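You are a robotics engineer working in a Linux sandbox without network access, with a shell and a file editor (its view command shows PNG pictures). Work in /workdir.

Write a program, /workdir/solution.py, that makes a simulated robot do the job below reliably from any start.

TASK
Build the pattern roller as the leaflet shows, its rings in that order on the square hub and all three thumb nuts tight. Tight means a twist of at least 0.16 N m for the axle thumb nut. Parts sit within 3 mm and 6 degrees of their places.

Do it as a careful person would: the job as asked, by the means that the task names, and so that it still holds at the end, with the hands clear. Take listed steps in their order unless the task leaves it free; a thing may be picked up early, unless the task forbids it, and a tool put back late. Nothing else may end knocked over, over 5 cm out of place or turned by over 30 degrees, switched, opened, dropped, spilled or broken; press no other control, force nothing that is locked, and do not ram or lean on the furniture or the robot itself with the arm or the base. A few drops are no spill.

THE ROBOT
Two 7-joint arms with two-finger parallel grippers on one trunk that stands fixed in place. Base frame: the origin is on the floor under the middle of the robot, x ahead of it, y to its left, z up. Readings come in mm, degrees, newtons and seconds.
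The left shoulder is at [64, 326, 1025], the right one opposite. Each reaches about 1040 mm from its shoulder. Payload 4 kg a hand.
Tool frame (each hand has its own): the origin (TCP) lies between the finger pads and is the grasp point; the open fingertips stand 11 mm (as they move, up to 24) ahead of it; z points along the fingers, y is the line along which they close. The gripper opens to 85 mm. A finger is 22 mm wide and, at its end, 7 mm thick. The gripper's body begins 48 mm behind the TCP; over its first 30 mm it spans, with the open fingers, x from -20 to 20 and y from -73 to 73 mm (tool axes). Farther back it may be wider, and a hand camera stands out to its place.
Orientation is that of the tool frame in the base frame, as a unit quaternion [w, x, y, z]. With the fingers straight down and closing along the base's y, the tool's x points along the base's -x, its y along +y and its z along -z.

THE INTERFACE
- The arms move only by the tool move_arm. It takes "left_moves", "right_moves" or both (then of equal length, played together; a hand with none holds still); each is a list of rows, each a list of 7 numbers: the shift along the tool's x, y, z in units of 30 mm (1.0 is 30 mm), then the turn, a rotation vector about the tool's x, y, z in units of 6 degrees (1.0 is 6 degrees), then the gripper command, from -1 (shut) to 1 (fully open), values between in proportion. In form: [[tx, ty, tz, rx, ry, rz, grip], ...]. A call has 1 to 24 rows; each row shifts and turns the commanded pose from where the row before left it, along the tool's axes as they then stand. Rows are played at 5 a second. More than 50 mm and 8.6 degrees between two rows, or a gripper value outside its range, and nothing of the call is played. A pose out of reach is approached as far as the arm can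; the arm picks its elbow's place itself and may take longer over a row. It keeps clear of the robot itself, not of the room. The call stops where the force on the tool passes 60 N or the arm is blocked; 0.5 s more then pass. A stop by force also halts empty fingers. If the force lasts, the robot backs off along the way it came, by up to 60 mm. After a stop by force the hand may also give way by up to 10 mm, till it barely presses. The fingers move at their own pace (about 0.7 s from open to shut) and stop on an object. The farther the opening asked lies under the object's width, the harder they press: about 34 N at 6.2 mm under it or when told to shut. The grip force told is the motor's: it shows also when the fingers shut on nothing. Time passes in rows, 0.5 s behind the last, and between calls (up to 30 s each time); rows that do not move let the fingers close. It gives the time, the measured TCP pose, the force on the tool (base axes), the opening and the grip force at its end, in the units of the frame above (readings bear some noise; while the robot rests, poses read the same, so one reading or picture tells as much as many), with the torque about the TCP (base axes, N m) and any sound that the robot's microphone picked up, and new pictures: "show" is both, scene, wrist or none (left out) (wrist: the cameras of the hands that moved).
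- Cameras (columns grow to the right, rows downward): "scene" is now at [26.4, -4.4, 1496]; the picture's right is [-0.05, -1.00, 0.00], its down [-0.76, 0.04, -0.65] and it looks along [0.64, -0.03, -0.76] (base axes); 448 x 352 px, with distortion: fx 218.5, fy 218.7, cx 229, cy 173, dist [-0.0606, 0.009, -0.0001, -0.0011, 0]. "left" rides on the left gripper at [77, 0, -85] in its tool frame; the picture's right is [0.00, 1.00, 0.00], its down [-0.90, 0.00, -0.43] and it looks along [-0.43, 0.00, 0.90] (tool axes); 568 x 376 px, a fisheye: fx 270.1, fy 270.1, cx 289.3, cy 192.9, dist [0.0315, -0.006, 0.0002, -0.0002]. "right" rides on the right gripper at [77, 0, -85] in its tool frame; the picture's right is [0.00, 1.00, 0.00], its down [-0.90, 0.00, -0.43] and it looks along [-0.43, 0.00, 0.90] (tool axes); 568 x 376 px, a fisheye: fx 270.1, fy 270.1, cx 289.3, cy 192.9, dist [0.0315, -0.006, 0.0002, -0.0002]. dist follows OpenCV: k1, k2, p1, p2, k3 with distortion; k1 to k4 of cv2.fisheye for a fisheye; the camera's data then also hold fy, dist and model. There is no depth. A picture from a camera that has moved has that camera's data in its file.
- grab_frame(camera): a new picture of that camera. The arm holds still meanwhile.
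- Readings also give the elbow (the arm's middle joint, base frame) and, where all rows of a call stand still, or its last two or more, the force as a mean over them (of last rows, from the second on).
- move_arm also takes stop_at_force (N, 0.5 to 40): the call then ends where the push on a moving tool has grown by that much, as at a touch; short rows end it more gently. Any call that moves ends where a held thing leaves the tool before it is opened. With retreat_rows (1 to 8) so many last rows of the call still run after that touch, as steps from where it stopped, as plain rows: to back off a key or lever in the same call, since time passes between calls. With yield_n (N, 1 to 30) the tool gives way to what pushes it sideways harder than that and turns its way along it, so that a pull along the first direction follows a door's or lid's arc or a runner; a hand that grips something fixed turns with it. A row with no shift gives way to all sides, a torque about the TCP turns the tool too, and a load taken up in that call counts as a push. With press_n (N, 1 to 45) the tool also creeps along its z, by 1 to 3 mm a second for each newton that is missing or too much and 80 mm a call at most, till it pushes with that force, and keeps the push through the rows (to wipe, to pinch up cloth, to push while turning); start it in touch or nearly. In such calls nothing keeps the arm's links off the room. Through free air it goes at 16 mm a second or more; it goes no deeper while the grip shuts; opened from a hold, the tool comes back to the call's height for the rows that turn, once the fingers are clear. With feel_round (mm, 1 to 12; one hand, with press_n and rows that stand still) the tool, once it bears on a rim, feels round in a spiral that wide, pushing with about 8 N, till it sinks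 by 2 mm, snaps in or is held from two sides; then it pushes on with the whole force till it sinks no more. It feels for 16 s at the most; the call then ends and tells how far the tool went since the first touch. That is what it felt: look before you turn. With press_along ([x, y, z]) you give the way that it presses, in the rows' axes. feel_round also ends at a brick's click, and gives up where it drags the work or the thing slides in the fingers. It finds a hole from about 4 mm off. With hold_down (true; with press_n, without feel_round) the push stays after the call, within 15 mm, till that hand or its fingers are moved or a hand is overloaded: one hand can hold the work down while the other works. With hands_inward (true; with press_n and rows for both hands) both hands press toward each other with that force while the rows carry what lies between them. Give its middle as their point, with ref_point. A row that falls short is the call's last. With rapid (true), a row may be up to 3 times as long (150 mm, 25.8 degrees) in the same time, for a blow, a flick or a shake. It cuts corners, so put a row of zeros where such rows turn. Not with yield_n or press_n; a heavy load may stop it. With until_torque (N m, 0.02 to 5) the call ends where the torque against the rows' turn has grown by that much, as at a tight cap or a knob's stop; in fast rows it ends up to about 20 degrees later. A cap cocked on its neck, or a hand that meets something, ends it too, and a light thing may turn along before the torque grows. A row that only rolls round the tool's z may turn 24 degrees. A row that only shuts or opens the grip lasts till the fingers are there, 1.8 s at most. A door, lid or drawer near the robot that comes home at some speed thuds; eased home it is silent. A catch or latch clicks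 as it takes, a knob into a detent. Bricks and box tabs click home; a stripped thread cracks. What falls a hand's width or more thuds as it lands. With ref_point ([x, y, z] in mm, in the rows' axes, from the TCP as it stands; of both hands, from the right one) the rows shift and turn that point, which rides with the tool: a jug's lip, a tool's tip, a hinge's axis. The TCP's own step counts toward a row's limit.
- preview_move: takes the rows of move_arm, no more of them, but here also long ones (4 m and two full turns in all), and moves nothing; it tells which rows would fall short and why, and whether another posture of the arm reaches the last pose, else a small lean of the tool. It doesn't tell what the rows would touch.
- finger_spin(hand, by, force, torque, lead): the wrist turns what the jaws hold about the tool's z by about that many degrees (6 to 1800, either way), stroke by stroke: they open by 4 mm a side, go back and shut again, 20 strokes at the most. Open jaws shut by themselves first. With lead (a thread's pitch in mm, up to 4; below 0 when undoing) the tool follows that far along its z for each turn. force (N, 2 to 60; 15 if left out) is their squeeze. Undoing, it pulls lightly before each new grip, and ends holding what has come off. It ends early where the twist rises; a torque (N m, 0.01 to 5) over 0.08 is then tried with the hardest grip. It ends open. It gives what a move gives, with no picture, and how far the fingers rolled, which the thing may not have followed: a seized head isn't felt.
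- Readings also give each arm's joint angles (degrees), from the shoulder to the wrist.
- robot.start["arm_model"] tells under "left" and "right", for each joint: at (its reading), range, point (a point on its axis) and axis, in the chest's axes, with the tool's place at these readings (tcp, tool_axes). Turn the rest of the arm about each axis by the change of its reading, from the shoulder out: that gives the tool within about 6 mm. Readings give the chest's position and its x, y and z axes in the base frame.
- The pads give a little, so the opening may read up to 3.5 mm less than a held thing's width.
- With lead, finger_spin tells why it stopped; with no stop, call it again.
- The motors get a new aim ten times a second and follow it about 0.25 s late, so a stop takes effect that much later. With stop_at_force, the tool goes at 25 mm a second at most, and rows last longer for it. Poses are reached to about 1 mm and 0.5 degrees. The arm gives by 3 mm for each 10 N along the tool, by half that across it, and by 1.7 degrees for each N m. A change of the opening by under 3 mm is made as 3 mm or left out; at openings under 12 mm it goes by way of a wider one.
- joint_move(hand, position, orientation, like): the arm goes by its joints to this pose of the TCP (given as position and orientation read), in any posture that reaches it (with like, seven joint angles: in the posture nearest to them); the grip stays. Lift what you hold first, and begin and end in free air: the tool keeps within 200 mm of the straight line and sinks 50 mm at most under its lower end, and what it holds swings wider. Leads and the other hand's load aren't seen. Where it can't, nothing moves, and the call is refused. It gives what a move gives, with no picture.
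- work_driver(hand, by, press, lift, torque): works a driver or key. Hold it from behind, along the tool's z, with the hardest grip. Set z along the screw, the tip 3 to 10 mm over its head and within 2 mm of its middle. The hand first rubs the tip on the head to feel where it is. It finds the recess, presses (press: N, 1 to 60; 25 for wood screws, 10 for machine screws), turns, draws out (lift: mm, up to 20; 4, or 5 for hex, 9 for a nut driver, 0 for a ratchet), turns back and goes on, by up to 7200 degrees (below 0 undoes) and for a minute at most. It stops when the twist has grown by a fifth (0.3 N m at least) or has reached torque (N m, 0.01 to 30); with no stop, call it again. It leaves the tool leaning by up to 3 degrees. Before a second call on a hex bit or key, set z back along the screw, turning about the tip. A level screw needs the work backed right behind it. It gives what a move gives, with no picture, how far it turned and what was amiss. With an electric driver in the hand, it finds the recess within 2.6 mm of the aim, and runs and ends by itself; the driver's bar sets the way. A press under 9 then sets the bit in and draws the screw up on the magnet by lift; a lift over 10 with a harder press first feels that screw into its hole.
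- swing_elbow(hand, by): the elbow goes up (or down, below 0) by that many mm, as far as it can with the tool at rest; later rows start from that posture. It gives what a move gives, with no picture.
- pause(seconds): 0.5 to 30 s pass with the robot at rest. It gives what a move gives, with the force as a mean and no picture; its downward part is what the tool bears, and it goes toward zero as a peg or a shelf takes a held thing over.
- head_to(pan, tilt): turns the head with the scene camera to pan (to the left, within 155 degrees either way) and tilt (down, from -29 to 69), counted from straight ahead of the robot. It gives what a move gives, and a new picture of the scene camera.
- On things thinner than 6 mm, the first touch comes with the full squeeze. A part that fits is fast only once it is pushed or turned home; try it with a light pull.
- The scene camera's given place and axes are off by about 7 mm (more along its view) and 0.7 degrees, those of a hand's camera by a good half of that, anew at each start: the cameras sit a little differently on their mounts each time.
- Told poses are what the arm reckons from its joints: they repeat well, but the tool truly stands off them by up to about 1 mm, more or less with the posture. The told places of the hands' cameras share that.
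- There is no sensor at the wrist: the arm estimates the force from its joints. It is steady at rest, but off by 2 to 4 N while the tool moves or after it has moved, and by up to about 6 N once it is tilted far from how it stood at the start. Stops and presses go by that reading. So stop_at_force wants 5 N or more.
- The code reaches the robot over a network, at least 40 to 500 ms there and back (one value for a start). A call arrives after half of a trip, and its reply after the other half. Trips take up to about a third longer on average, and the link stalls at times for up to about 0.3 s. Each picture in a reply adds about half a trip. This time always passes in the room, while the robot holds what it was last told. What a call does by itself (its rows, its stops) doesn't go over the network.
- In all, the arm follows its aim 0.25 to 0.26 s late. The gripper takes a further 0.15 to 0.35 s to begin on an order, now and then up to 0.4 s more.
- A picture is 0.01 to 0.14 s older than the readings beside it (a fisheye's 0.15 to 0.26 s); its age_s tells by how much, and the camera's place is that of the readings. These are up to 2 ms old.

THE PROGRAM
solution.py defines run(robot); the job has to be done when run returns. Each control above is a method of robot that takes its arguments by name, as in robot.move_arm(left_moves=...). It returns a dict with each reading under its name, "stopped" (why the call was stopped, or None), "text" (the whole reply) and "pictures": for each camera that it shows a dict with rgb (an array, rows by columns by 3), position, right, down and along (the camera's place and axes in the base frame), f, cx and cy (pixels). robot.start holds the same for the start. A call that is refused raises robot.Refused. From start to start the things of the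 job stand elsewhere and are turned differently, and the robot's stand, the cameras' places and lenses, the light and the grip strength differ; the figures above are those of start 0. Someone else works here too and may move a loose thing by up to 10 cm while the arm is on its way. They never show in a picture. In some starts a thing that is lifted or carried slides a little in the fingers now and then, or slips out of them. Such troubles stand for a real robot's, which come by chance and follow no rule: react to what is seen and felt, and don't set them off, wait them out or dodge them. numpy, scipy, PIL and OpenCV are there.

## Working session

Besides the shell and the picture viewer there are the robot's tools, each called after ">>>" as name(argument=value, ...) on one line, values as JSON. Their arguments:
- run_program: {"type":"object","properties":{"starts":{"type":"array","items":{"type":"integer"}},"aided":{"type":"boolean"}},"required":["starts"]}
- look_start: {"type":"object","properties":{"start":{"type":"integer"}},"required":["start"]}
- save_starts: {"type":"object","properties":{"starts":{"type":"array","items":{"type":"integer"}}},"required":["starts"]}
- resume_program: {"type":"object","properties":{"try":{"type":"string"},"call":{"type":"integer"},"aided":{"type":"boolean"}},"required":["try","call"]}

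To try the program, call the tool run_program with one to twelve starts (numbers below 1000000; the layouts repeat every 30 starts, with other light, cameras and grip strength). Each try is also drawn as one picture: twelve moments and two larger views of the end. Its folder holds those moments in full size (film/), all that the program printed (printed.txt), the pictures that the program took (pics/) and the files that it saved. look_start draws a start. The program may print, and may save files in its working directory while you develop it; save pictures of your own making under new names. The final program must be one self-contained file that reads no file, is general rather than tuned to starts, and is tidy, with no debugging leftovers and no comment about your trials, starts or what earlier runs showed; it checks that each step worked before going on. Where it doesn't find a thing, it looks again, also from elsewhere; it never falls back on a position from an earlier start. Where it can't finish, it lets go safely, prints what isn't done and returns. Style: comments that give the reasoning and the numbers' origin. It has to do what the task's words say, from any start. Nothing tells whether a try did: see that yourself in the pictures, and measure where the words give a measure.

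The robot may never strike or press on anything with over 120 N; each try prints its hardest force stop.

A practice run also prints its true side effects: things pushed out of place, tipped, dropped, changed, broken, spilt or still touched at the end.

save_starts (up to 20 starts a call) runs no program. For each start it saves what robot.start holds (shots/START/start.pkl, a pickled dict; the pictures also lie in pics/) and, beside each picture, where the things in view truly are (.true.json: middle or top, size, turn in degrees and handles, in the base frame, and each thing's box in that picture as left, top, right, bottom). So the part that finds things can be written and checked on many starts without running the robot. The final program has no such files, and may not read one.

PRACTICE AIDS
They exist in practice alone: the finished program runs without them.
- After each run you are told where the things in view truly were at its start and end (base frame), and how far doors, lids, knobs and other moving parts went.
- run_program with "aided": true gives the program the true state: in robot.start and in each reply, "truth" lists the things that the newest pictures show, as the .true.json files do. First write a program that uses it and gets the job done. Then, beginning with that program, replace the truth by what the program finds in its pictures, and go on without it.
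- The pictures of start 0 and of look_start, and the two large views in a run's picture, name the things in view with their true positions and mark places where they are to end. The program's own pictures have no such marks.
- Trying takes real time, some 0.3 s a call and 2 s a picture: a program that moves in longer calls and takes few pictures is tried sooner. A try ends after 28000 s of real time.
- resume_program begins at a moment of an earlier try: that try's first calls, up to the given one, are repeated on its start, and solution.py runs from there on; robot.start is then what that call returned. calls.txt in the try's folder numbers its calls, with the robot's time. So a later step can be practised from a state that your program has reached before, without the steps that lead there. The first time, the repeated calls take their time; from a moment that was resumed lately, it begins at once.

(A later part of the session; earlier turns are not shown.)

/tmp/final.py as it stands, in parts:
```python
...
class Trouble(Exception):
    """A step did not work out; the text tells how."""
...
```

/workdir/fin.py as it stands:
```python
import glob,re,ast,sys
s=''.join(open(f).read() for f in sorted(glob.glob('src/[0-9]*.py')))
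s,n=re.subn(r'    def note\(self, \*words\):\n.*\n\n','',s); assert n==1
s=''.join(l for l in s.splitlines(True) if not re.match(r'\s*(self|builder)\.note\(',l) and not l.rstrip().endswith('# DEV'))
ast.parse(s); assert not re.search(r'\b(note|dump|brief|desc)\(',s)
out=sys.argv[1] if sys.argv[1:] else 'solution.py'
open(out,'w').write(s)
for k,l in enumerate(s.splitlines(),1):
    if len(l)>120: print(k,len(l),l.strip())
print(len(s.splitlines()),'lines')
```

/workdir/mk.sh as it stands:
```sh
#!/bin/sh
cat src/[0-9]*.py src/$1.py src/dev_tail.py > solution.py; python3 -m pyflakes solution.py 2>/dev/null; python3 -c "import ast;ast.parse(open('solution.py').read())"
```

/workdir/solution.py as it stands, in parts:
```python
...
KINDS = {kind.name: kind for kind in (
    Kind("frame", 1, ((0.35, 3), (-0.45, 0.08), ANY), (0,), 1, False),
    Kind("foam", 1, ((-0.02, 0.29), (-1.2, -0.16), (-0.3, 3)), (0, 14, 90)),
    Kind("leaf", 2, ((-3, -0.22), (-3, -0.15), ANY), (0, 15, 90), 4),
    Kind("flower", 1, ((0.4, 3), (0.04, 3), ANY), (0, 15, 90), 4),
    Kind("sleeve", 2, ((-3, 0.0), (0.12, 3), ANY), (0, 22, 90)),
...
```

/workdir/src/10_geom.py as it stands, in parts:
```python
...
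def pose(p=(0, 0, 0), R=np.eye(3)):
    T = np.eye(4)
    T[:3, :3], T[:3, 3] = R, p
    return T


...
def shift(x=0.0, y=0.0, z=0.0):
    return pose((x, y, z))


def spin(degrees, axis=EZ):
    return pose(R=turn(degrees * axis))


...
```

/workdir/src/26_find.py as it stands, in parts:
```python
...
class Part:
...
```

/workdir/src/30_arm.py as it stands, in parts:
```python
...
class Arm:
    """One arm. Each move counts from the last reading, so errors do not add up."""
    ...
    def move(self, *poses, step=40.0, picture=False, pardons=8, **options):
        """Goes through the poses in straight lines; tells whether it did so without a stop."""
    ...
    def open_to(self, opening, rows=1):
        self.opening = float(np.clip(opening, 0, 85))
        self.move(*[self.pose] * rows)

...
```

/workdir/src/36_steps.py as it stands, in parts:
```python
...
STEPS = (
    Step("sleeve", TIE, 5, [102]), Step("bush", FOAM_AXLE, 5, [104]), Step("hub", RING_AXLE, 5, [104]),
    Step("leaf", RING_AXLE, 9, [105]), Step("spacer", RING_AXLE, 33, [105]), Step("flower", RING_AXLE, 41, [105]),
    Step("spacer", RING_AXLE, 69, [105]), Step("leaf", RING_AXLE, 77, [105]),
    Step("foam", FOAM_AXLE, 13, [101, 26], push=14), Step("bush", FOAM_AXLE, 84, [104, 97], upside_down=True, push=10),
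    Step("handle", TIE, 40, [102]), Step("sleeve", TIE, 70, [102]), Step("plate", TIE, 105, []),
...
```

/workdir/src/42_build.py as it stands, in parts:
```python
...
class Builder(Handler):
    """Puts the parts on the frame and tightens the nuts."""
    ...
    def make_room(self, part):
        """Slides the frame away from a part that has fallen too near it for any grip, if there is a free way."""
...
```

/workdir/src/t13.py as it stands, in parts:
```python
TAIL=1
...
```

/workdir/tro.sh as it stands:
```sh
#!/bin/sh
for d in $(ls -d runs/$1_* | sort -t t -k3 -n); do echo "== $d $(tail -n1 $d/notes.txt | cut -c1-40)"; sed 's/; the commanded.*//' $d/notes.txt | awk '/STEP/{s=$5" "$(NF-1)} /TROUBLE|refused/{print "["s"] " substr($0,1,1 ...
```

```bash
cd /workdir && cat > src/t14.py <<'EOF'
_run=run; TAIL=1
Builder.tighten_nuts = lambda self: None
def main(robot):
    rng=np.random.default_rng(int(abs(robot.start['left_position'][0]*robot.start['right_position'][1]*10))+1)
    drops=set(rng.choice(16,3,replace=False).tolist()); push={int(rng.integers(1,16))}
    go,fit=Arm.go,Builder.fit; S={'armed':False}
    def go2(arm,*poses,**o):
        if S['armed'] and arm.load and len(poses)>2:
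            S['armed']=False; k=int(rng.uniform(0.1,1)*len(poses))
            arm.move(*poses[:max(k,1)]); g=arm.gap; arm.open_to(g+14,rows=3)
            if not arm.holds_foam: arm.move(shift(z=40)@arm.pose); arm.open_to(0)
            else: arm.load=None
            print('DROP at',arm.pose[:3,3],k,len(poses))
            raise Trouble('dropped on purpose')
        return go(arm,*poses,**o)
    def fit2(j,step):
        n=STEPS.index(step)
        if n in push:
            push.clear(); a=rng.uniform(0,360); b=j.bench
            fake=Part(KINDS['nut'],b.frame.pose@shift(43,0,0)@spin(a)@shift(60,0,0)); j.make_room(fake); raise Trouble('pushed on purpose')
        if n in drops: drops.remove(n); S['armed']=True
        fit(j,step)
    Arm.go,Builder.fit=go2,fit2
    _run(robot)
EOF
./mk.sh t14
```

```text
(no output)
```

>>> run_program(starts=[0,2,3,7,8,10,12,13,15,20,21,22], aided=true)

```text
start 0: the program ran to its end; ended at 1040 s after 399 calls; force stops 0; side effects: none; picture: runs/030_start0/film.png
truly, at the start (base frame, mm): pattern roller frame middle [719.0, -42.0, 803.0], turned 10.0 degrees; square hub middle [718.0, 286.0, 798.0], turned -128.0 degrees; leaf ring middle [565.0, 372.0, 760.0], turned -95.0 degrees; ring spacer middle [654.0, 276.0, 752.0], turned -95.0 degrees; flower ring middle [710.0, 155.0, 762.0], turned -132.0 degrees; ring spacer middle [622.0, 178.0, 752.0], turned -10.0 degrees; leaf ring middle [656.0, 364.0, 760.0], turned -95.0 degrees; flanged bush middle [573.0, 280.0, 758.0], turned 179.0 degrees; foam feed sleeve middle [823.0, 371.0, 787.0], turned -86.0 degrees; flanged bush middle [552.0, 199.0, 760.0], turned -95.0 degrees; tie sleeve middle [685.0, -146.0, 752.0], turned -5.0 degrees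; tie sleeve middle [669.0, -396.0, 765.0], turned -55.0 degrees; roller handle middle [758.0, -343.0, 763.0], turned 85.0 degrees; top plate middle [751.0, -254.0, 759.0], turned -95.0 degrees; axle thumb nut middle [510.0, -300.0, 747.0], turned -106.0 degrees; axle thumb nut middle [569.0, -193.0, 755.0], turned -60.0 degrees
truly, at the end (base frame, mm): pattern roller frame middle [597.0, -32.0, 803.0], turned -30.0 degrees; square hub middle [588.0, 11.0, 795.0], turned -120.0 degrees; leaf ring middle [588.0, 11.0, 829.0], turned 60.0 degrees; flower ring middle [588.0, 11.0, 795.0], turned -120.0 degrees; ring spacer middle [588.0, 10.0, 813.0], turned -30.0 degrees; leaf ring middle [588.0, 10.0, 761.0], turned -120.0 degrees; flanged bush middle [638.0, -18.0, 755.0], turned 117.0 degrees; foam feed sleeve middle [873.0, 79.0, 767.0], turned 175.0 degrees; flanged bush middle [552.0, 199.0, 760.0], turned -95.0 degrees; tie sleeve middle [685.0, -146.0, 752.0], turned -5.0 degrees; tie sleeve middle [580.0, -61.0, 762.0], turned -9.0 degrees; roller handle middle [758.0, -343.0, 763.0], turned 85.0 degrees; top plate middle [751.0, -254.0, 759.0], turned -95.0 degrees; axle thumb nut middle [510.0, -300.0, 747.0], turned -106.0 degrees; axle thumb nut middle [569.0, -193.0, 755.0], turned -60.0 degrees; axle thumb nut middle [612.0, -366.0, 755.0], turned -60.0 degrees
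Stopped: there is no room to grip the foam. Not done: fit the foam on the foam axle at 13 mm; fit the bush on the foam axle at 84 mm; fit the handle on the tie post at 40 mm; fit the sleeve on the tie post at 70 mm; fit the plate on the tie post at 105 mm; fit the nut on the foam axle at 118.5 mm; fit the nut on the ring axle at 118.5 mm; fit the nut on the tie post at 118.5 mm; tighten the three nuts; set the handle square

start 2: the program ran to its end; ended at 1086 s after 455 calls; force stops 0; side effects: none; picture: runs/030_start2/film.png
truly, at the start (base frame, mm): pattern roller frame middle [684.0, -17.0, 803.0], turned -168.0 degrees; square hub middle [745.0, 377.0, 798.0], turned -136.0 degrees; leaf ring middle [611.0, 395.0, 760.0], turned 88.0 degrees; ring spacer middle [587.0, 258.0, 750.0], turned 177.0 degrees; flower ring middle [857.0, 177.0, 762.0], turned -174.0 degrees; ring spacer middle [697.0, 152.0, 752.0], turned -43.0 degrees; leaf ring middle [726.0, 285.0, 760.0], turned -37.0 degrees; flanged bush middle [640.0, 278.0, 758.0], turned -91.0 degrees; foam feed sleeve middle [860.0, 387.0, 790.0], turned 166.0 degrees; flanged bush middle [639.0, 193.0, 760.0], turned -91.0 degrees; tie sleeve middle [698.0, -210.0, 765.0], turned -4.0 degrees; tie sleeve middle [732.0, -359.0, 765.0], turned -72.0 degrees; roller handle middle [853.0, -404.0, 762.0], turned -131.0 degrees; top plate middle [782.0, -271.0, 759.0], turned -93.0 degrees; axle thumb nut middle [562.0, -317.0, 752.0], turned 75.0 degrees; axle thumb nut middle [604.0, -433.0, 755.0], turned 145.0 degrees
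truly, at the end (base frame, mm): pattern roller frame middle [619.0, -3.0, 803.0], turned -31.0 degrees; square hub middle [612.0, 40.0, 795.0], turned 149.0 degrees; leaf ring middle [612.0, 40.0, 829.0], turned 59.0 degrees; flower ring middle [612.0, 40.0, 795.0], turned 148.0 degrees; leaf ring middle [612.0, 40.0, 761.0], turned -32.0 degrees; foam feed sleeve middle [661.0, 11.0, 795.0], turned 143.0 degrees; flanged bush middle [661.0, 10.0, 834.0], turned -178.0 degrees; tie sleeve middle [603.0, -30.0, 762.0], turned 23.0 degrees; tie sleeve middle [602.0, -30.0, 828.0], turned -23.0 degrees; roller handle middle [575.0, -75.0, 794.0], turned -31.0 degrees; top plate middle [620.0, -2.0, 848.0], turned -32.0 degrees; axle thumb nut middle [603.0, -30.0, 866.0], turned 52.0 degrees; axle thumb nut middle [612.0, 40.0, 866.0], turned -107.0 degrees; axle thumb nut middle [661.0, 10.0, 866.0], turned -165.0 degrees; parts board middle [708.0, -328.0, 750.0], turned -93.0 degrees; parts board middle [735.0, 276.0, 752.0], turned -91.0 degrees
The roller is built and its three nuts are tight.

start 3: the program ran to its end; ended at 1337 s after 589 calls; force stops 0; side effects: none; picture: runs/030_start3/film.png
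truly, at the start (base frame, mm): pattern roller frame middle [668.0, -51.0, 803.0], turned -130.0 degrees; square hub middle [782.0, 268.0, 798.0], turned -45.0 degrees; leaf ring middle [526.0, 319.0, 760.0], turned -119.0 degrees; ring spacer middle [709.0, 195.0, 752.0], turned 103.0 degrees; flower ring middle [791.0, 94.0, 762.0], turned 94.0 degrees; ring spacer middle [679.0, 77.0, 750.0], turned 85.0 degrees; leaf ring middle [690.0, 288.0, 760.0], turned 115.0 degrees; flanged bush middle [574.0, 174.0, 758.0], turned 81.0 degrees; foam feed sleeve middle [810.0, 353.0, 787.0], turned 177.0 degrees; flanged bush middle [567.0, 130.0, 760.0], turned -90.0 degrees; tie sleeve middle [534.0, -352.0, 765.0], turned 174.0 degrees; tie sleeve middle [585.0, -455.0, 765.0], turned 35.0 degrees; roller handle middle [708.0, -420.0, 763.0], turned -94.0 degrees; top plate middle [737.0, -287.0, 759.0], turned -94.0 degrees; axle thumb nut middle [520.0, -440.0, 755.0], turned -178.0 degrees; axle thumb nut middle [597.0, -381.0, 755.0], turned 165.0 degrees
truly, at the end (base frame, mm): pattern roller frame middle [618.0, 12.0, 803.0], turned -30.0 degrees; leaf ring middle [609.0, 55.0, 829.0], turned 151.0 degrees; flower ring middle [609.0, 55.0, 795.0], turned 61.0 degrees; leaf ring middle [609.0, 55.0, 761.0], turned 61.0 degrees; flanged bush middle [659.0, 26.0, 834.0], turned 44.0 degrees; foam feed sleeve middle [659.0, 26.0, 795.0], turned 157.0 degrees; tie sleeve middle [602.0, -16.0, 828.0], turned -114.0 degrees; tie sleeve middle [602.0, -16.0, 762.0], turned 124.0 degrees; roller handle middle [575.0, -61.0, 794.0], turned -30.0 degrees; top plate middle [617.0, 13.0, 848.0], turned 150.0 degrees; axle thumb nut middle [601.0, -16.0, 866.0], turned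 -45.0 degrees; axle thumb nut middle [659.0, 26.0, 866.0], turned -167.0 degrees; axle thumb nut middle [609.0, 55.0, 866.0], turned 60.0 degrees; parts board middle [661.0, -341.0, 750.0], turned -94.0 degrees; parts board middle [662.0, 215.0, 752.0], turned -90.0 degrees; white work shorts middle [644.0, 521.0, 773.0], its own corners (two of the hem, then the upper outer ends) [[598.0, 531.0, 741.0], [607.0, 402.0, 741.0], [712.0, 402.0, 746.0], [737.0, 551.0, 742.0]], the middle of its top edge [664.0, 445.0, 741.0], 18% lying open
The roller is built and its three nuts are tight.

start 7: the program ran to its end; ended at 962 s after 459 calls; force stops 0; side effects: none; picture: runs/030_start7/film.png
truly, at the start (base frame, mm): pattern roller frame middle [637.0, -27.0, 803.0], turned -178.0 degrees; square hub middle [759.0, 205.0, 798.0], turned -95.0 degrees; leaf ring middle [540.0, 227.0, 760.0], turned -99.0 degrees; ring spacer middle [635.0, 198.0, 752.0], turned -120.0 degrees; flower ring middle [746.0, 78.0, 762.0], turned -153.0 degrees; ring spacer middle [652.0, 124.0, 752.0], turned -95.0 degrees; leaf ring middle [681.0, 279.0, 760.0], turned 50.0 degrees; flanged bush middle [578.0, 85.0, 758.0], turned 97.0 degrees; foam feed sleeve middle [807.0, 338.0, 787.0], turned 156.0 degrees; flanged bush middle [558.0, 131.0, 760.0], turned -95.0 degrees; tie sleeve middle [568.0, -238.0, 765.0], turned -144.0 degrees; tie sleeve middle [661.0, -343.0, 765.0], turned -154.0 degrees; roller handle middle [721.0, -425.0, 763.0], turned -91.0 degrees; top plate middle [743.0, -290.0, 759.0], turned -91.0 degrees; axle thumb nut middle [560.0, -428.0, 755.0], turned 141.0 degrees; axle thumb nut middle [720.0, -507.0, 747.0], turned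 64.0 degrees
truly, at the end (base frame, mm): pattern roller frame middle [565.0, 3.0, 803.0], turned -29.0 degrees; square hub middle [557.0, 46.0, 795.0], turned -120.0 degrees; leaf ring middle [556.0, 46.0, 829.0], turned -119.0 degrees; flower ring middle [556.0, 46.0, 795.0], turned -120.0 degrees; leaf ring middle [556.0, 46.0, 761.0], turned 60.0 degrees; foam feed sleeve middle [606.0, 18.0, 795.0], turned 151.0 degrees; flanged bush middle [606.0, 18.0, 834.0], turned -110.0 degrees; tie sleeve middle [550.0, -25.0, 828.0], turned 179.0 degrees; tie sleeve middle [549.0, -25.0, 762.0], turned -96.0 degrees; roller handle middle [524.0, -71.0, 794.0], turned -29.0 degrees; top plate middle [565.0, 3.0, 848.0], turned -30.0 degrees; axle thumb nut middle [607.0, 18.0, 866.0], turned -171.0 degrees; axle thumb nut middle [556.0, 46.0, 866.0], turned -178.0 degrees; axle thumb nut middle [549.0, -25.0, 866.0], turned -180.0 degrees; parts board middle [671.0, -348.0, 750.0], turned -91.0 degrees; parts board middle [659.0, 208.0, 752.0], turned -95.0 degrees
The roller is built and its three nuts are tight.

start 8: the program ran to its end; ended at 1502 s after 596 calls; force stops 0; side effects: none; picture: runs/030_start8/film.png
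truly, at the start (base frame, mm): pattern roller frame middle [703.0, -52.0, 803.0], turned 131.0 degrees; square hub middle [673.0, 248.0, 798.0], turned 125.0 degrees; leaf ring middle [581.0, 344.0, 760.0], turned 114.0 degrees; ring spacer middle [512.0, 242.0, 749.0], turned -84.0 degrees; flower ring middle [746.0, 123.0, 760.0], turned 138.0 degrees; ring spacer middle [662.0, 180.0, 752.0], turned -90.0 degrees; leaf ring middle [678.0, 354.0, 760.0], turned -148.0 degrees; flanged bush middle [525.0, 154.0, 758.0], turned -85.0 degrees; foam feed sleeve middle [817.0, 290.0, 787.0], turned 76.0 degrees; flanged bush middle [567.0, 180.0, 760.0], turned -90.0 degrees; tie sleeve middle [760.0, -149.0, 752.0], turned -2.0 degrees; tie sleeve middle [627.0, -311.0, 765.0], turned 28.0 degrees; roller handle middle [566.0, -457.0, 755.0], turned 92.0 degrees; top plate middle [740.0, -250.0, 759.0], turned -94.0 degrees; axle thumb nut middle [535.0, -179.0, 755.0], turned -39.0 degrees; axle thumb nut middle [516.0, -286.0, 751.0], turned 158.0 degrees
truly, at the end (base frame, mm): pattern roller frame middle [557.0, 19.0, 803.0], turned -30.0 degrees; leaf ring middle [548.0, 62.0, 829.0], turned 60.0 degrees; flower ring middle [547.0, 61.0, 795.0], turned 150.0 degrees; leaf ring middle [547.0, 61.0, 761.0], turned 150.0 degrees; foam feed sleeve middle [598.0, 33.0, 795.0], turned 39.0 degrees; flanged bush middle [598.0, 32.0, 834.0], turned -126.0 degrees; tie sleeve middle [541.0, -9.0, 828.0], turned -114.0 degrees; tie sleeve middle [540.0, -9.0, 762.0], turned 47.0 degrees; roller handle middle [514.0, -55.0, 794.0], turned -30.0 degrees; top plate middle [556.0, 19.0, 848.0], turned -30.0 degrees; axle thumb nut middle [548.0, 61.0, 866.0], turned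 -55.0 degrees; axle thumb nut middle [540.0, -9.0, 866.0], turned -180.0 degrees; axle thumb nut middle [598.0, 32.0, 866.0], turned 59.0 degrees; parts board middle [665.0, -305.0, 750.0], turned -94.0 degrees; parts board middle [662.0, 265.0, 752.0], turned -90.0 degrees; white work shorts middle [644.0, 571.0, 773.0], its own corners (two of the hem, then the upper outer ends) [[598.0, 581.0, 741.0], [607.0, 452.0, 741.0], [712.0, 452.0, 746.0], [737.0, 601.0, 742.0]], the middle of its top edge [664.0, 495.0, 741.0], 18% lying open
The roller is built and its three nuts are tight.

start 10: the program ran to its end; ended at 1946 s after 730 calls; force stops 0; side effects: none; picture: runs/030_start10/film.png
truly, at the start (base frame, mm): pattern roller frame middle [608.0, -3.0, 803.0], turned 165.0 degrees; square hub middle [784.0, 266.0, 798.0], turned 67.0 degrees; leaf ring middle [565.0, 353.0, 760.0], turned -90.0 degrees; ring spacer middle [686.0, 288.0, 752.0], turned 24.0 degrees; flower ring middle [725.0, 130.0, 761.0], turned -139.0 degrees; ring spacer middle [639.0, 136.0, 752.0], turned -67.0 degrees; leaf ring middle [650.0, 376.0, 760.0], turned 5.0 degrees; flanged bush middle [508.0, 177.0, 754.0], turned 13.0 degrees; foam feed sleeve middle [821.0, 392.0, 787.0], turned 129.0 degrees; flanged bush middle [567.0, 180.0, 760.0], turned -90.0 degrees; tie sleeve middle [578.0, -384.0, 765.0], turned 35.0 degrees; tie sleeve middle [538.0, -173.0, 765.0], turned 112.0 degrees; roller handle middle [745.0, -418.0, 762.0], turned 111.0 degrees; top plate middle [743.0, -223.0, 759.0], turned -87.0 degrees; axle thumb nut middle [510.0, -370.0, 747.0], turned -84.0 degrees; axle thumb nut middle [669.0, -242.0, 755.0], turned 97.0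 degrees
truly, at the end (base frame, mm): pattern roller frame middle [654.0, 45.0, 803.0], turned -32.0 degrees; square hub middle [647.0, 89.0, 795.0], turned 58.0 degrees; leaf ring middle [647.0, 89.0, 829.0], turned -122.0 degrees; ring spacer middle [647.0, 89.0, 813.0], turned -32.0 degrees; flower ring middle [647.0, 88.0, 795.0], turned -122.0 degrees; ring spacer middle [648.0, 89.0, 777.0], turned -32.0 degrees; leaf ring middle [647.0, 88.0, 761.0], turned 58.0 degrees; flanged bush middle [696.0, 58.0, 755.0], turned -143.0 degrees; foam feed sleeve middle [696.0, 58.0, 795.0], turned 112.0 degrees; flanged bush middle [696.0, 57.0, 834.0], turned -113.0 degrees; tie sleeve middle [637.0, 18.0, 762.0], turned 116.0 degrees; tie sleeve middle [637.0, 18.0, 828.0], turned 129.0 degrees; roller handle middle [609.0, -27.0, 794.0], turned -32.0 degrees; top plate middle [654.0, 46.0, 848.0], turned -32.0 degrees; axle thumb nut middle [647.0, 88.0, 866.0], turned -35.0 degrees; axle thumb nut middle [651.0, 40.0, 858.0], turned 138.0 degrees
Stopped: the nut is no longer where it was. Not done: fit the nut on the tie post at 118.5 mm; tighten the three nuts; set the handle square

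start 12: the program ran to its end; ended at 1187 s after 405 calls; force stops 0; side effects: none; picture: runs/030_start12/film.png
truly, at the start (base frame, mm): pattern roller frame middle [700.0, 6.0, 803.0], turned -151.0 degrees; square hub middle [750.0, 251.0, 798.0], turned 94.0 degrees; leaf ring middle [517.0, 369.0, 759.0], turned 79.0 degrees; ring spacer middle [660.0, 268.0, 752.0], turned -91.0 degrees; flower ring middle [796.0, 147.0, 762.0], turned 111.0 degrees; ring spacer middle [587.0, 263.0, 752.0], turned 98.0 degrees; leaf ring middle [668.0, 372.0, 760.0], turned -18.0 degrees; flanged bush middle [634.0, 123.0, 754.0], turned 1.0 degrees; foam feed sleeve middle [817.0, 325.0, 787.0], turned 134.0 degrees; flanged bush middle [564.0, 184.0, 760.0], turned -91.0 degrees; tie sleeve middle [510.0, -389.0, 757.0], turned -77.0 degrees; tie sleeve middle [557.0, -444.0, 752.0], turned 176.0 degrees; roller handle middle [751.0, -380.0, 763.0], turned -36.0 degrees; top plate middle [767.0, -245.0, 759.0], turned -96.0 degrees; axle thumb nut middle [634.0, -210.0, 755.0], turned 95.0 degrees; axle thumb nut middle [674.0, -280.0, 755.0], turned 127.0 degrees
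truly, at the end (base frame, mm): pattern roller frame middle [577.0, -61.0, 803.0], turned -23.0 degrees; square hub middle [563.0, -19.0, 795.0], turned 79.0 degrees; leaf ring middle [563.0, -19.0, 829.0], turned -11.0 degrees; flower ring middle [563.0, -19.0, 795.0], turned 79.0 degrees; ring spacer middle [563.0, -19.0, 813.0], turned 79.0 degrees; leaf ring middle [563.0, -19.0, 761.0], turned -11.0 degrees; flanged bush middle [617.0, -42.0, 755.0], turned -111.0 degrees; foam feed sleeve middle [570.0, -60.0, 864.0], turned 92.0 degrees; flanged bush middle [564.0, 184.0, 760.0], turned -91.0 degrees; tie sleeve middle [565.0, -90.0, 762.0], turned 32.0 degrees; tie sleeve middle [557.0, -444.0, 752.0], turned 176.0 degrees; roller handle middle [751.0, -380.0, 763.0], turned -36.0 degrees; top plate middle [767.0, -245.0, 759.0], turned -96.0 degrees; axle thumb nut middle [634.0, -210.0, 755.0], turned 95.0 degrees; axle thumb nut middle [674.0, -280.0, 755.0], turned 127.0 degrees; axle thumb nut middle [618.0, -352.0, 755.0], turned -126.0 degrees
Stopped: the foam wasn't found. Not done: fit the foam on the foam axle at 13 mm; fit the bush on the foam axle at 84 mm; fit the handle on the tie post at 40 mm; fit the sleeve on the tie post at 70 mm; fit the plate on the tie post at 105 mm; fit the nut on the foam axle at 118.5 mm; fit the nut on the ring axle at 118.5 mm; fit the nut on the tie post at 118.5 mm; tighten the three nuts; set the handle square

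start 13: the program ran to its end; ended at 1434 s after 601 calls; force stops 0; side effects: none; picture: runs/030_start13/film.png
truly, at the start (base frame, mm): pattern roller frame middle [620.0, -179.0, 803.0], turned -118.0 degrees; square hub middle [774.0, 186.0, 798.0], turned 89.0 degrees; leaf ring middle [510.0, 103.0, 757.0], turned -1.0 degrees; ring spacer middle [638.0, 165.0, 752.0], turned 108.0 degrees; flower ring middle [796.0, 43.0, 762.0], turned -128.0 degrees; ring spacer middle [530.0, 289.0, 751.0], turned 17.0 degrees; leaf ring middle [667.0, 252.0, 760.0], turned -93.0 degrees; flanged bush middle [532.0, 199.0, 758.0], turned 79.0 degrees; foam feed sleeve middle [767.0, 246.0, 790.0], turned -93.0 degrees; flanged bush middle [567.0, 84.0, 760.0], turned -93.0 degrees; tie sleeve middle [656.0, -539.0, 765.0], turned -177.0 degrees; tie sleeve middle [834.0, -447.0, 752.0], turned -104.0 degrees; roller handle middle [670.0, -454.0, 763.0], turned 115.0 degrees; top plate middle [733.0, -355.0, 759.0], turned -90.0 degrees; axle thumb nut middle [650.0, -318.0, 755.0], turned -132.0 degrees; axle thumb nut middle [512.0, -289.0, 749.0], turned -24.0 degrees
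truly, at the end (base frame, mm): pattern roller frame middle [575.0, -44.0, 803.0], turned -30.0 degrees; square hub middle [566.0, -1.0, 795.0], turned 60.0 degrees; leaf ring middle [566.0, -1.0, 829.0], turned -30.0 degrees; flower ring middle [566.0, -1.0, 795.0], turned -120.0 degrees; ring spacer middle [566.0, -1.0, 813.0], turned 60.0 degrees; leaf ring middle [566.0, -2.0, 761.0], turned -120.0 degrees; flanged bush middle [616.0, -31.0, 834.0], turned -162.0 degrees; foam feed sleeve middle [616.0, -31.0, 795.0], turned 159.0 degrees; tie sleeve middle [559.0, -71.0, 762.0], turned -114.0 degrees; tie sleeve middle [559.0, -72.0, 828.0], turned 175.0 degrees; roller handle middle [532.0, -117.0, 794.0], turned -30.0 degrees; top plate middle [575.0, -44.0, 848.0], turned -31.0 degrees; axle thumb nut middle [616.0, -31.0, 866.0], turned -94.0 degrees; axle thumb nut middle [566.0, -1.0, 866.0], turned 18.0 degrees; axle thumb nut middle [558.0, -72.0, 866.0], turned 59.0 degrees; white work shorts middle [644.0, 471.0, 773.0], its own corners (two of the hem, then the upper outer ends) [[598.0, 481.0, 741.0], [607.0, 352.0, 741.0], [712.0, 352.0, 746.0], [737.0, 501.0, 742.0]], the middle of its top edge [664.0, 395.0, 741.0], 18% lying open
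The roller is built and its three nuts are tight.

start 15: the program ran to its end; ended at 727 s after 260 calls; force stops 0; side effects: none; picture: runs/030_start15/film.png
truly, at the start (base frame, mm): pattern roller frame middle [734.0, -84.0, 803.0], turned -80.0 degrees; square hub middle [762.0, 220.0, 798.0], turned -90.0 degrees; leaf ring middle [567.0, 292.0, 760.0], turned -79.0 degrees; ring spacer middle [652.0, 216.0, 752.0], turned 125.0 degrees; flower ring middle [807.0, 126.0, 761.0], turned -178.0 degrees; ring spacer middle [627.0, 109.0, 752.0], turned -10.0 degrees; leaf ring middle [662.0, 321.0, 760.0], turned -102.0 degrees; flanged bush middle [523.0, 182.0, 758.0], turned -123.0 degrees; foam feed sleeve middle [801.0, 285.0, 790.0], turned -165.0 degrees; flanged bush middle [567.0, 130.0, 760.0], turned -90.0 degrees; tie sleeve middle [655.0, -226.0, 757.0], turned -157.0 degrees; tie sleeve middle [501.0, -442.0, 752.0], turned -78.0 degrees; roller handle middle [760.0, -485.0, 763.0], turned -86.0 degrees; top plate middle [740.0, -318.0, 759.0], turned -87.0 degrees; axle thumb nut middle [611.0, -307.0, 755.0], turned -180.0 degrees; axle thumb nut middle [563.0, -345.0, 755.0], turned -84.0 degrees
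truly, at the end (base frame, mm): pattern roller frame middle [601.0, -44.0, 803.0], turned -30.0 degrees; square hub middle [762.0, 220.0, 798.0], turned -90.0 degrees; leaf ring middle [567.0, 292.0, 760.0], turned -79.0 degrees; ring spacer middle [652.0, 216.0, 752.0], turned 125.0 degrees; flower ring middle [807.0, 126.0, 761.0], turned -178.0 degrees; ring spacer middle [627.0, 109.0, 752.0], turned -10.0 degrees; leaf ring middle [662.0, 321.0, 760.0], turned -102.0 degrees; flanged bush middle [591.0, -31.0, 756.0], turned 98.0 degrees; foam feed sleeve middle [801.0, 285.0, 790.0], turned -165.0 degrees; flanged bush middle [541.0, 207.0, 761.0], turned -65.0 degrees; tie sleeve middle [584.0, -72.0, 762.0], turned -131.0 degrees; tie sleeve middle [501.0, -442.0, 752.0], turned -78.0 degrees; roller handle middle [760.0, -485.0, 763.0], turned -86.0 degrees; top plate middle [740.0, -318.0, 759.0], turned -87.0 degrees; axle thumb nut middle [611.0, -307.0, 755.0], turned -180.0 degrees; axle thumb nut middle [563.0, -345.0, 755.0], turned -84.0 degrees
Stopped: the left arm finds no way. Not done: fit the bush on the foam axle at 5 mm; fit the hub on the ring axle at 5 mm; fit the leaf on the ring axle at 9 mm; fit the spacer on the ring axle at 33 mm; fit the flower on the ring axle at 41 mm; fit the spacer on the ring axle at 69 mm; fit the leaf on the ring axle at 77 mm; fit the foam on the foam axle at 13 mm; fit the bush on the foam axle at 84 mm; fit the handle on the tie post at 40 mm; fit the sleeve on the tie post at 70 mm; fit the plate on the tie post at 105 mm; fit the nut on the foam axle at 118.5 mm; fit the nut on the ring axle at 118.5 mm; fit the nut on the tie post at 118.5 mm; tighten the three nuts; set the handle square

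start 20: the program ran to its end; ended at 1443 s after 522 calls; force stops 0; side effects: none; picture: runs/030_start20/film.png
truly, at the start (base frame, mm): pattern roller frame middle [629.0, 75.0, 803.0], turned 63.0 degrees; square hub middle [559.0, 334.0, 798.0], turned 173.0 degrees; leaf ring middle [547.0, 400.0, 760.0], turned -84.0 degrees; ring spacer middle [666.0, 324.0, 752.0], turned 31.0 degrees; flower ring middle [778.0, 208.0, 762.0], turned 155.0 degrees; ring spacer middle [665.0, 201.0, 752.0], turned 88.0 degrees; leaf ring middle [638.0, 409.0, 760.0], turned -84.0 degrees; flanged bush middle [804.0, 284.0, 756.0], turned 133.0 degrees; foam feed sleeve middle [738.0, 419.0, 790.0], turned -84.0 degrees; flanged bush middle [566.0, 228.0, 760.0], turned -84.0 degrees; tie sleeve middle [560.0, -250.0, 765.0], turned -132.0 degrees; tie sleeve middle [642.0, -126.0, 765.0], turned 166.0 degrees; roller handle middle [719.0, -353.0, 762.0], turned 163.0 degrees; top plate middle [755.0, -187.0, 759.0], turned -86.0 degrees; axle thumb nut middle [558.0, -135.0, 755.0], turned -118.0 degrees; axle thumb nut middle [633.0, -362.0, 755.0], turned 43.0 degrees
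truly, at the end (base frame, mm): pattern roller frame middle [571.0, 47.0, 803.0], turned -33.0 degrees; square hub middle [565.0, 91.0, 795.0], turned 146.0 degrees; leaf ring middle [566.0, 91.0, 829.0], turned -124.0 degrees; flower ring middle [565.0, 90.0, 795.0], turned 147.0 degrees; ring spacer middle [565.0, 91.0, 813.0], turned 57.0 degrees; leaf ring middle [565.0, 90.0, 761.0], turned -124.0 degrees; foam feed sleeve middle [613.0, 59.0, 795.0], turned -114.0 degrees; flanged bush middle [613.0, 59.0, 834.0], turned -84.0 degrees; tie sleeve middle [553.0, 20.0, 762.0], turned -141.0 degrees; tie sleeve middle [573.0, -110.0, 752.0], turned 62.0 degrees; roller handle middle [524.0, -23.0, 794.0], turned -33.0 degrees; top plate middle [755.0, -187.0, 759.0], turned -86.0 degrees; axle thumb nut middle [558.0, -135.0, 755.0], turned -119.0 degrees; axle thumb nut middle [633.0, -362.0, 755.0], turned 43.0 degrees; axle thumb nut middle [557.0, -348.0, 755.0], turned 30.0 degrees; parts board middle [652.0, 321.0, 752.0], turned -84.0 degrees
Stopped: there is no room to grip the sleeve. Not done: fit the sleeve on the tie post at 70 mm; fit the plate on the tie post at 105 mm; fit the nut on the foam axle at 118.5 mm; fit the nut on the ring axle at 118.5 mm; fit the nut on the tie post at 118.5 mm; tighten the three nuts; set the handle square

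start 21: the program ran to its end; ended at 1250 s after 533 calls; force stops 0; side effects: none; picture: runs/030_start21/film.png
truly, at the start (base frame, mm): pattern roller frame middle [608.0, -52.0, 803.0], turned -150.0 degrees; square hub middle [756.0, 250.0, 798.0], turned -97.0 degrees; leaf ring middle [519.0, 393.0, 758.0], turned -10.0 degrees; ring spacer middle [646.0, 222.0, 752.0], turned -173.0 degrees; flower ring middle [788.0, 136.0, 761.0], turned -152.0 degrees; ring spacer middle [636.0, 132.0, 752.0], turned -28.0 degrees; leaf ring middle [722.0, 359.0, 760.0], turned 103.0 degrees; flanged bush middle [545.0, 302.0, 758.0], turned 89.0 degrees; foam feed sleeve middle [803.0, 329.0, 790.0], turned -13.0 degrees; flanged bush middle [551.0, 184.0, 760.0], turned -97.0 degrees; tie sleeve middle [590.0, -227.0, 765.0], turned -173.0 degrees; tie sleeve middle [588.0, -446.0, 765.0], turned -1.0 degrees; roller handle middle [759.0, -382.0, 763.0], turned 100.0 degrees; top plate middle [751.0, -249.0, 759.0], turned -83.0 degrees; axle thumb nut middle [541.0, -250.0, 755.0], turned -52.0 degrees; axle thumb nut middle [671.0, -442.0, 755.0], turned -164.0 degrees
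truly, at the end (base frame, mm): pattern roller frame middle [593.0, 44.0, 803.0], turned -31.0 degrees; leaf ring middle [584.0, 87.0, 829.0], turned -31.0 degrees; flower ring middle [585.0, 87.0, 795.0], turned 148.0 degrees; leaf ring middle [585.0, 87.0, 761.0], turned 59.0 degrees; foam feed sleeve middle [634.0, 58.0, 795.0], turned -5.0 degrees; flanged bush middle [634.0, 57.0, 834.0], turned -89.0 degrees; tie sleeve middle [576.0, 15.0, 828.0], turned -118.0 degrees; tie sleeve middle [577.0, 16.0, 762.0], turned 86.0 degrees; roller handle middle [549.0, -29.0, 794.0], turned -31.0 degrees; top plate middle [593.0, 44.0, 848.0], turned -31.0 degrees; axle thumb nut middle [576.0, 16.0, 866.0], turned 21.0 degrees; axle thumb nut middle [585.0, 87.0, 866.0], turned 180.0 degrees; axle thumb nut middle [634.0, 57.0, 866.0], turned -17.0 degrees; parts board middle [656.0, 257.0, 752.0], turned -97.0 degrees; parts board middle [688.0, -318.0, 750.0], turned -83.0 degrees; white work shorts middle [644.0, 571.0, 773.0], its own corners (two of the hem, then the upper outer ends) [[598.0, 581.0, 741.0], [607.0, 452.0, 741.0], [712.0, 452.0, 746.0], [737.0, 601.0, 742.0]], the middle of its top edge [664.0, 495.0, 741.0], 18% lying open
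The roller is built and its three nuts are tight.

start 22: the program ran to its end; ended at 1633 s after 579 calls; force stops 0; side effects: none; picture: runs/030_start22/film.png
truly, at the start (base frame, mm): pattern roller frame middle [674.0, -63.0, 803.0], turned 52.0 degrees; square hub middle [793.0, 277.0, 798.0], turned 120.0 degrees; leaf ring middle [548.0, 369.0, 760.0], turned 1.0 degrees; ring spacer middle [584.0, 264.0, 752.0], turned -145.0 degrees; flower ring middle [752.0, 158.0, 762.0], turned 21.0 degrees; ring spacer middle [657.0, 146.0, 750.0], turned -119.0 degrees; leaf ring middle [651.0, 387.0, 760.0], turned -94.0 degrees; flanged bush middle [647.0, 225.0, 758.0], turned 94.0 degrees; foam feed sleeve middle [796.0, 353.0, 790.0], turned 20.0 degrees; flanged bush middle [568.0, 201.0, 760.0], turned -92.0 degrees; tie sleeve middle [689.0, -361.0, 765.0], turned 65.0 degrees; tie sleeve middle [686.0, -416.0, 765.0], turned 1.0 degrees; roller handle middle [809.0, -387.0, 761.0], turned -24.0 degrees; top plate middle [729.0, -245.0, 759.0], turned -89.0 degrees; axle thumb nut middle [612.0, -375.0, 755.0], turned 21.0 degrees; axle thumb nut middle [520.0, -241.0, 755.0], turned 25.0 degrees
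truly, at the end (base frame, mm): pattern roller frame middle [569.0, 41.0, 803.0], turned -32.0 degrees; square hub middle [561.0, 84.0, 795.0], turned 57.0 degrees; leaf ring middle [561.0, 85.0, 829.0], turned 147.0 degrees; flower ring middle [561.0, 84.0, 795.0], turned -33.0 degrees; ring spacer middle [561.0, 84.0, 813.0], turned -123.0 degrees; leaf ring middle [561.0, 85.0, 761.0], turned -123.0 degrees; foam feed sleeve middle [610.0, 54.0, 795.0], turned -4.0 degrees; flanged bush middle [611.0, 53.0, 834.0], turned -112.0 degrees; tie sleeve middle [689.0, -361.0, 765.0], turned 65.0 degrees; tie sleeve middle [551.0, 13.0, 762.0], turned 49.0 degrees; roller handle middle [867.0, -389.0, 755.0], turned 161.0 degrees; top plate middle [729.0, -245.0, 759.0], turned -89.0 degrees; axle thumb nut middle [612.0, -375.0, 755.0], turned 21.0 degrees; axle thumb nut middle [520.0, -241.0, 755.0], turned 25.0 degrees; axle thumb nut middle [630.0, -444.0, 752.0], turned -66.0 degrees; parts board middle [659.0, -307.0, 750.0], turned -89.0 degrees
refused 1 [  44.3   16.4   55.   118.4  141.5  -26.6 -143.3]
```

```bash
cd /workdir; for d in $(ls -d runs/030_* | sort -t t -k3 -n); do echo "== $d"; sed 's/; the commanded.*//' $d/notes.txt | awk '/STEP/{s=$5" "$(NF-1)} /TROUBLE|DROP|slid/{print "["s"] " substr($0,1,120)}' | grep -v "on purpose"; done
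```

```text
== runs/030_start0
[hub 5] 207   slid [-23.  -55.4] [-24.  -55.3  -0.3] F[ 1.4  3.1 -0.7] 
[leaf 77] DROP at [581.3  60.6 948.7] 14 17
[foam 13] 530 TROUBLE the foam is no longer where it was
[foam 13] 623 TROUBLE the foam isn't seen in the fingers
[foam 13] 733 TROUBLE the foam isn't seen in the fingers
[foam 13] 796 TROUBLE there is no room to grip the foam
[foam 13] 868 TROUBLE there is no room to grip the foam
[foam 13] 952 TROUBLE there is no room to grip the foam
[foam 13] 1012 TROUBLE there is no room to grip the foam
== runs/030_start2
[spacer 33] DROP at [675.1 137.6 892.5] 2 7
[spacer 69] 442   slid [ -0. -30.] [ -0.5 -29.4  -0.1] F[ 1.9  0.7 -0.3] 
[leaf 77] DROP at [607.8  63.8 947.1] 15 17
[foam 13] DROP at [702.3 169.7 852.5] 12 20
== runs/030_start3
[bush 5] DROP at [623.1  47.3 921.6] 8 12
[spacer 69] 488 TROUBLE the fingers didn't get round the spacer
[spacer 69] DROP at [669.   51.8 873.9] 2 13
[plate 105] DROP at [ 627.5 -103.1  939.7] 10 14
[plate 105] 986   slid [-42.4  42.4] [-42.2  42.1   0.2] F[ 2.5 -1.1  0. ] 
[plate 105] 989 TROUBLE there is no room to grip the plate
[nut 118.5] 1186   slid [60.  0.] [58.6  0.3  0.7] F[-3.1  0.9 -1.8] 
== runs/030_start7
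[spacer 69] 318   slid [-42.4  42.4] [-42.5  42.5  -0.2] F[ 0.9 -2.1 -1.4] 
[foam 13] DROP at [805.4 340.6 840.6] 1 11
[handle 40] DROP at [ 674.2 -260.   856.8] 9 21
[sleeve 70] DROP at [550.2 -76.6 956.6] 8 11
== runs/030_start8
[bush 5] DROP at [564.  118.6 931.3] 9 25
[leaf 9] 393   slid [-55.4 -23. ] [-55.5 -22.6   0.3] F[2.5 1.4 2.9] 
[spacer 33] DROP at [656.2 179.1 831.2] 1 9
[spacer 33] 639 TROUBLE the left arm was stopped: stopped in row 5 (left hand): the held thing left the tool
[leaf 77] 827 TROUBLE the left arm was stopped: stopped in row 8 (left hand): the held thing left the tool
[sleeve 70] 1135 TROUBLE the fingers didn't get round the sleeve
[nut 118.5] DROP at [ 725.4 -232.3  837.1] 6 19
== runs/030_start10
[leaf 9] DROP at [590.5 111.3 946.2] 12 15
[spacer 33] DROP at [585.2  67.2 945.4] 5 6
[foam 13] 734   slid [55.4 23. ] [55.6 23.   0. ] F[-2.7  0.3 -0.1] 
[foam 13] 834 TROUBLE the foam is no longer where it was
[nut 118.5] DROP at [651.8  39.  947.3] 13 16
[nut 118.5] 1363 TROUBLE the left arm was stopped: stopped in row 10 (left hand): the held thing left the tool
[nut 118.5] 1460 TROUBLE the left arm was stopped: stopped in row 14 (left hand): the held thing left the tool
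[nut 118.5] 1551 TROUBLE the nut is no longer where it was
[nut 118.5] 1654 TROUBLE the nut is no longer where it was
[nut 118.5] 1752 TROUBLE the left arm was stopped: stopped in row 19 (left hand): the held thing left the tool
[nut 118.5] 1839 TROUBLE the nut is no longer where it was
[nut 118.5] 1926 TROUBLE the nut is no longer where it was
== runs/030_start12
[bush 5] 183 TROUBLE the bush is no longer where it was
[flower 41] 397   slid [-23.  -55.4] [-23.1 -55.1   0. ] F[-0.1  2.3  0.1] 
[foam 13] 676 TROUBLE the frame is no longer where it was
[foam 13] 725 TROUBLE the foam wasn't found
[foam 13] 810 TROUBLE the foam wasn't found
[foam 13] 888 TROUBLE the foam wasn't found
[foam 13] 974 TROUBLE the foam wasn't found
[foam 13] 1059 TROUBLE the foam wasn't found
[foam 13] 1135 TROUBLE the foam wasn't found
== runs/030_start13
[bush 5] DROP at [580.1  99.1 857.6] 6 13
[hub 5] DROP at [722.6 132.1 981.4] 4 13
[foam 13] DROP at [754.8 227.2 849.1] 2 16
[bush 84] 827   slid [-27.7  11.5] [-27.5  11.3   0. ] F[ 2.6 -1.4  0.6] 
[bush 84] 918 TROUBLE the right arm was stopped: stopped in row 5 (right hand): the held thing left the tool
[nut 118.5] 1288 TROUBLE the right arm was stopped: stopped in row 6 (right hand): the held thing left the tool
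== runs/030_start15
[bush 5] DROP at [633.6  -3.2 954. ] 22 25
[bush 5] 275 TROUBLE the bush is no longer where it was
[bush 5] 358 TROUBLE the bush is no longer where it was
[bush 5] 440 TROUBLE the bush is no longer where it was
[bush 5] 521 TROUBLE the bush is no longer where it was
[bush 5] 602 TROUBLE the bush is no longer where it was
[bush 5] 712 TROUBLE the left arm finds no way
== runs/030_start20
[sleeve 5] DROP at [614.6 -17.3 958.7] 6 9
[bush 5] 286 TROUBLE the bush is no longer where it was
[hub 5] 422   slid [-23.  -55.4] [-23.1 -55.   -0.2] F[ 1.8  1.4 -0.6] 
[spacer 69] DROP at [623.9 115.  937.6] 5 9
[foam 13] DROP at [695.9 307.  849.5] 6 19
[sleeve 70] 1031   slid [-42.4  42.4] [-41.3  40.8   0.3] F[ 2.2 -3.8  2.2] 
[sleeve 70] 1035 TROUBLE there is no room to grip the sleeve
[sleeve 70] 1085 TROUBLE there is no room to grip the sleeve
[sleeve 70] 1153 TROUBLE there is no room to grip the sleeve
[sleeve 70] 1220 TROUBLE there is no room to grip the sleeve
[sleeve 70] 1285 TROUBLE there is no room to grip the sleeve
[sleeve 70] 1350 TROUBLE there is no room to grip the sleeve
[sleeve 70] 1416 TROUBLE there is no room to grip the sleeve
== runs/030_start21
[leaf 77] DROP at [582.8  64.3 945.3] 18 21
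[foam 13] 501   slid [42.4 42.4] [42.1 41.8  0. ] F[-0.4 -0.6 -1.2] 
[handle 40] 662 TROUBLE the handle is no longer where it was
[plate 105] DROP at [647.9  -9.8 943.7] 12 14
[plate 105] 904   slid [-55.4  23. ] [-54.   22.1   0.3] F[ 2.8 -1.1  1.3] 
[plate 105] 907 TROUBLE there is no room to grip the plate
[nut 118.5] DROP at [ 600.1 -173.2  841.8] 13 15
== runs/030_start22
[bush 5] DROP at [643.2 156.3 850.3] 7 20
[flower 41] 442   slid [-42.4  42.4] [-42.9  42.3   0.1] F[ 5.3 -1.7 -1.6] 
[leaf 77] DROP at [555.  201.3 852. ] 8 14
[leaf 77] 648 TROUBLE the leaf wasn't found
[leaf 77] 782 TROUBLE the fingers didn't get round the leaf
[leaf 77] 784 TROUBLE the left arm fell short
[leaf 77] 875 TROUBLE the left arm fell short
[leaf 77] 964 TROUBLE the leaf isn't seen in the fingers
[handle 40] 1205 TROUBLE the handle is no longer where it was
[handle 40] 1252 TROUBLE there is no room to grip the handle
[handle 40] 1325 TROUBLE there is no room to grip the handle
[handle 40] 1397 TROUBLE there is no room to grip the handle
[handle 40] 1459 TROUBLE there is no room to grip the handle
[handle 40] 1524 TROUBLE there is no room to grip the handle
[handle 40] 1587 TROUBLE there is no room to grip the handle
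```

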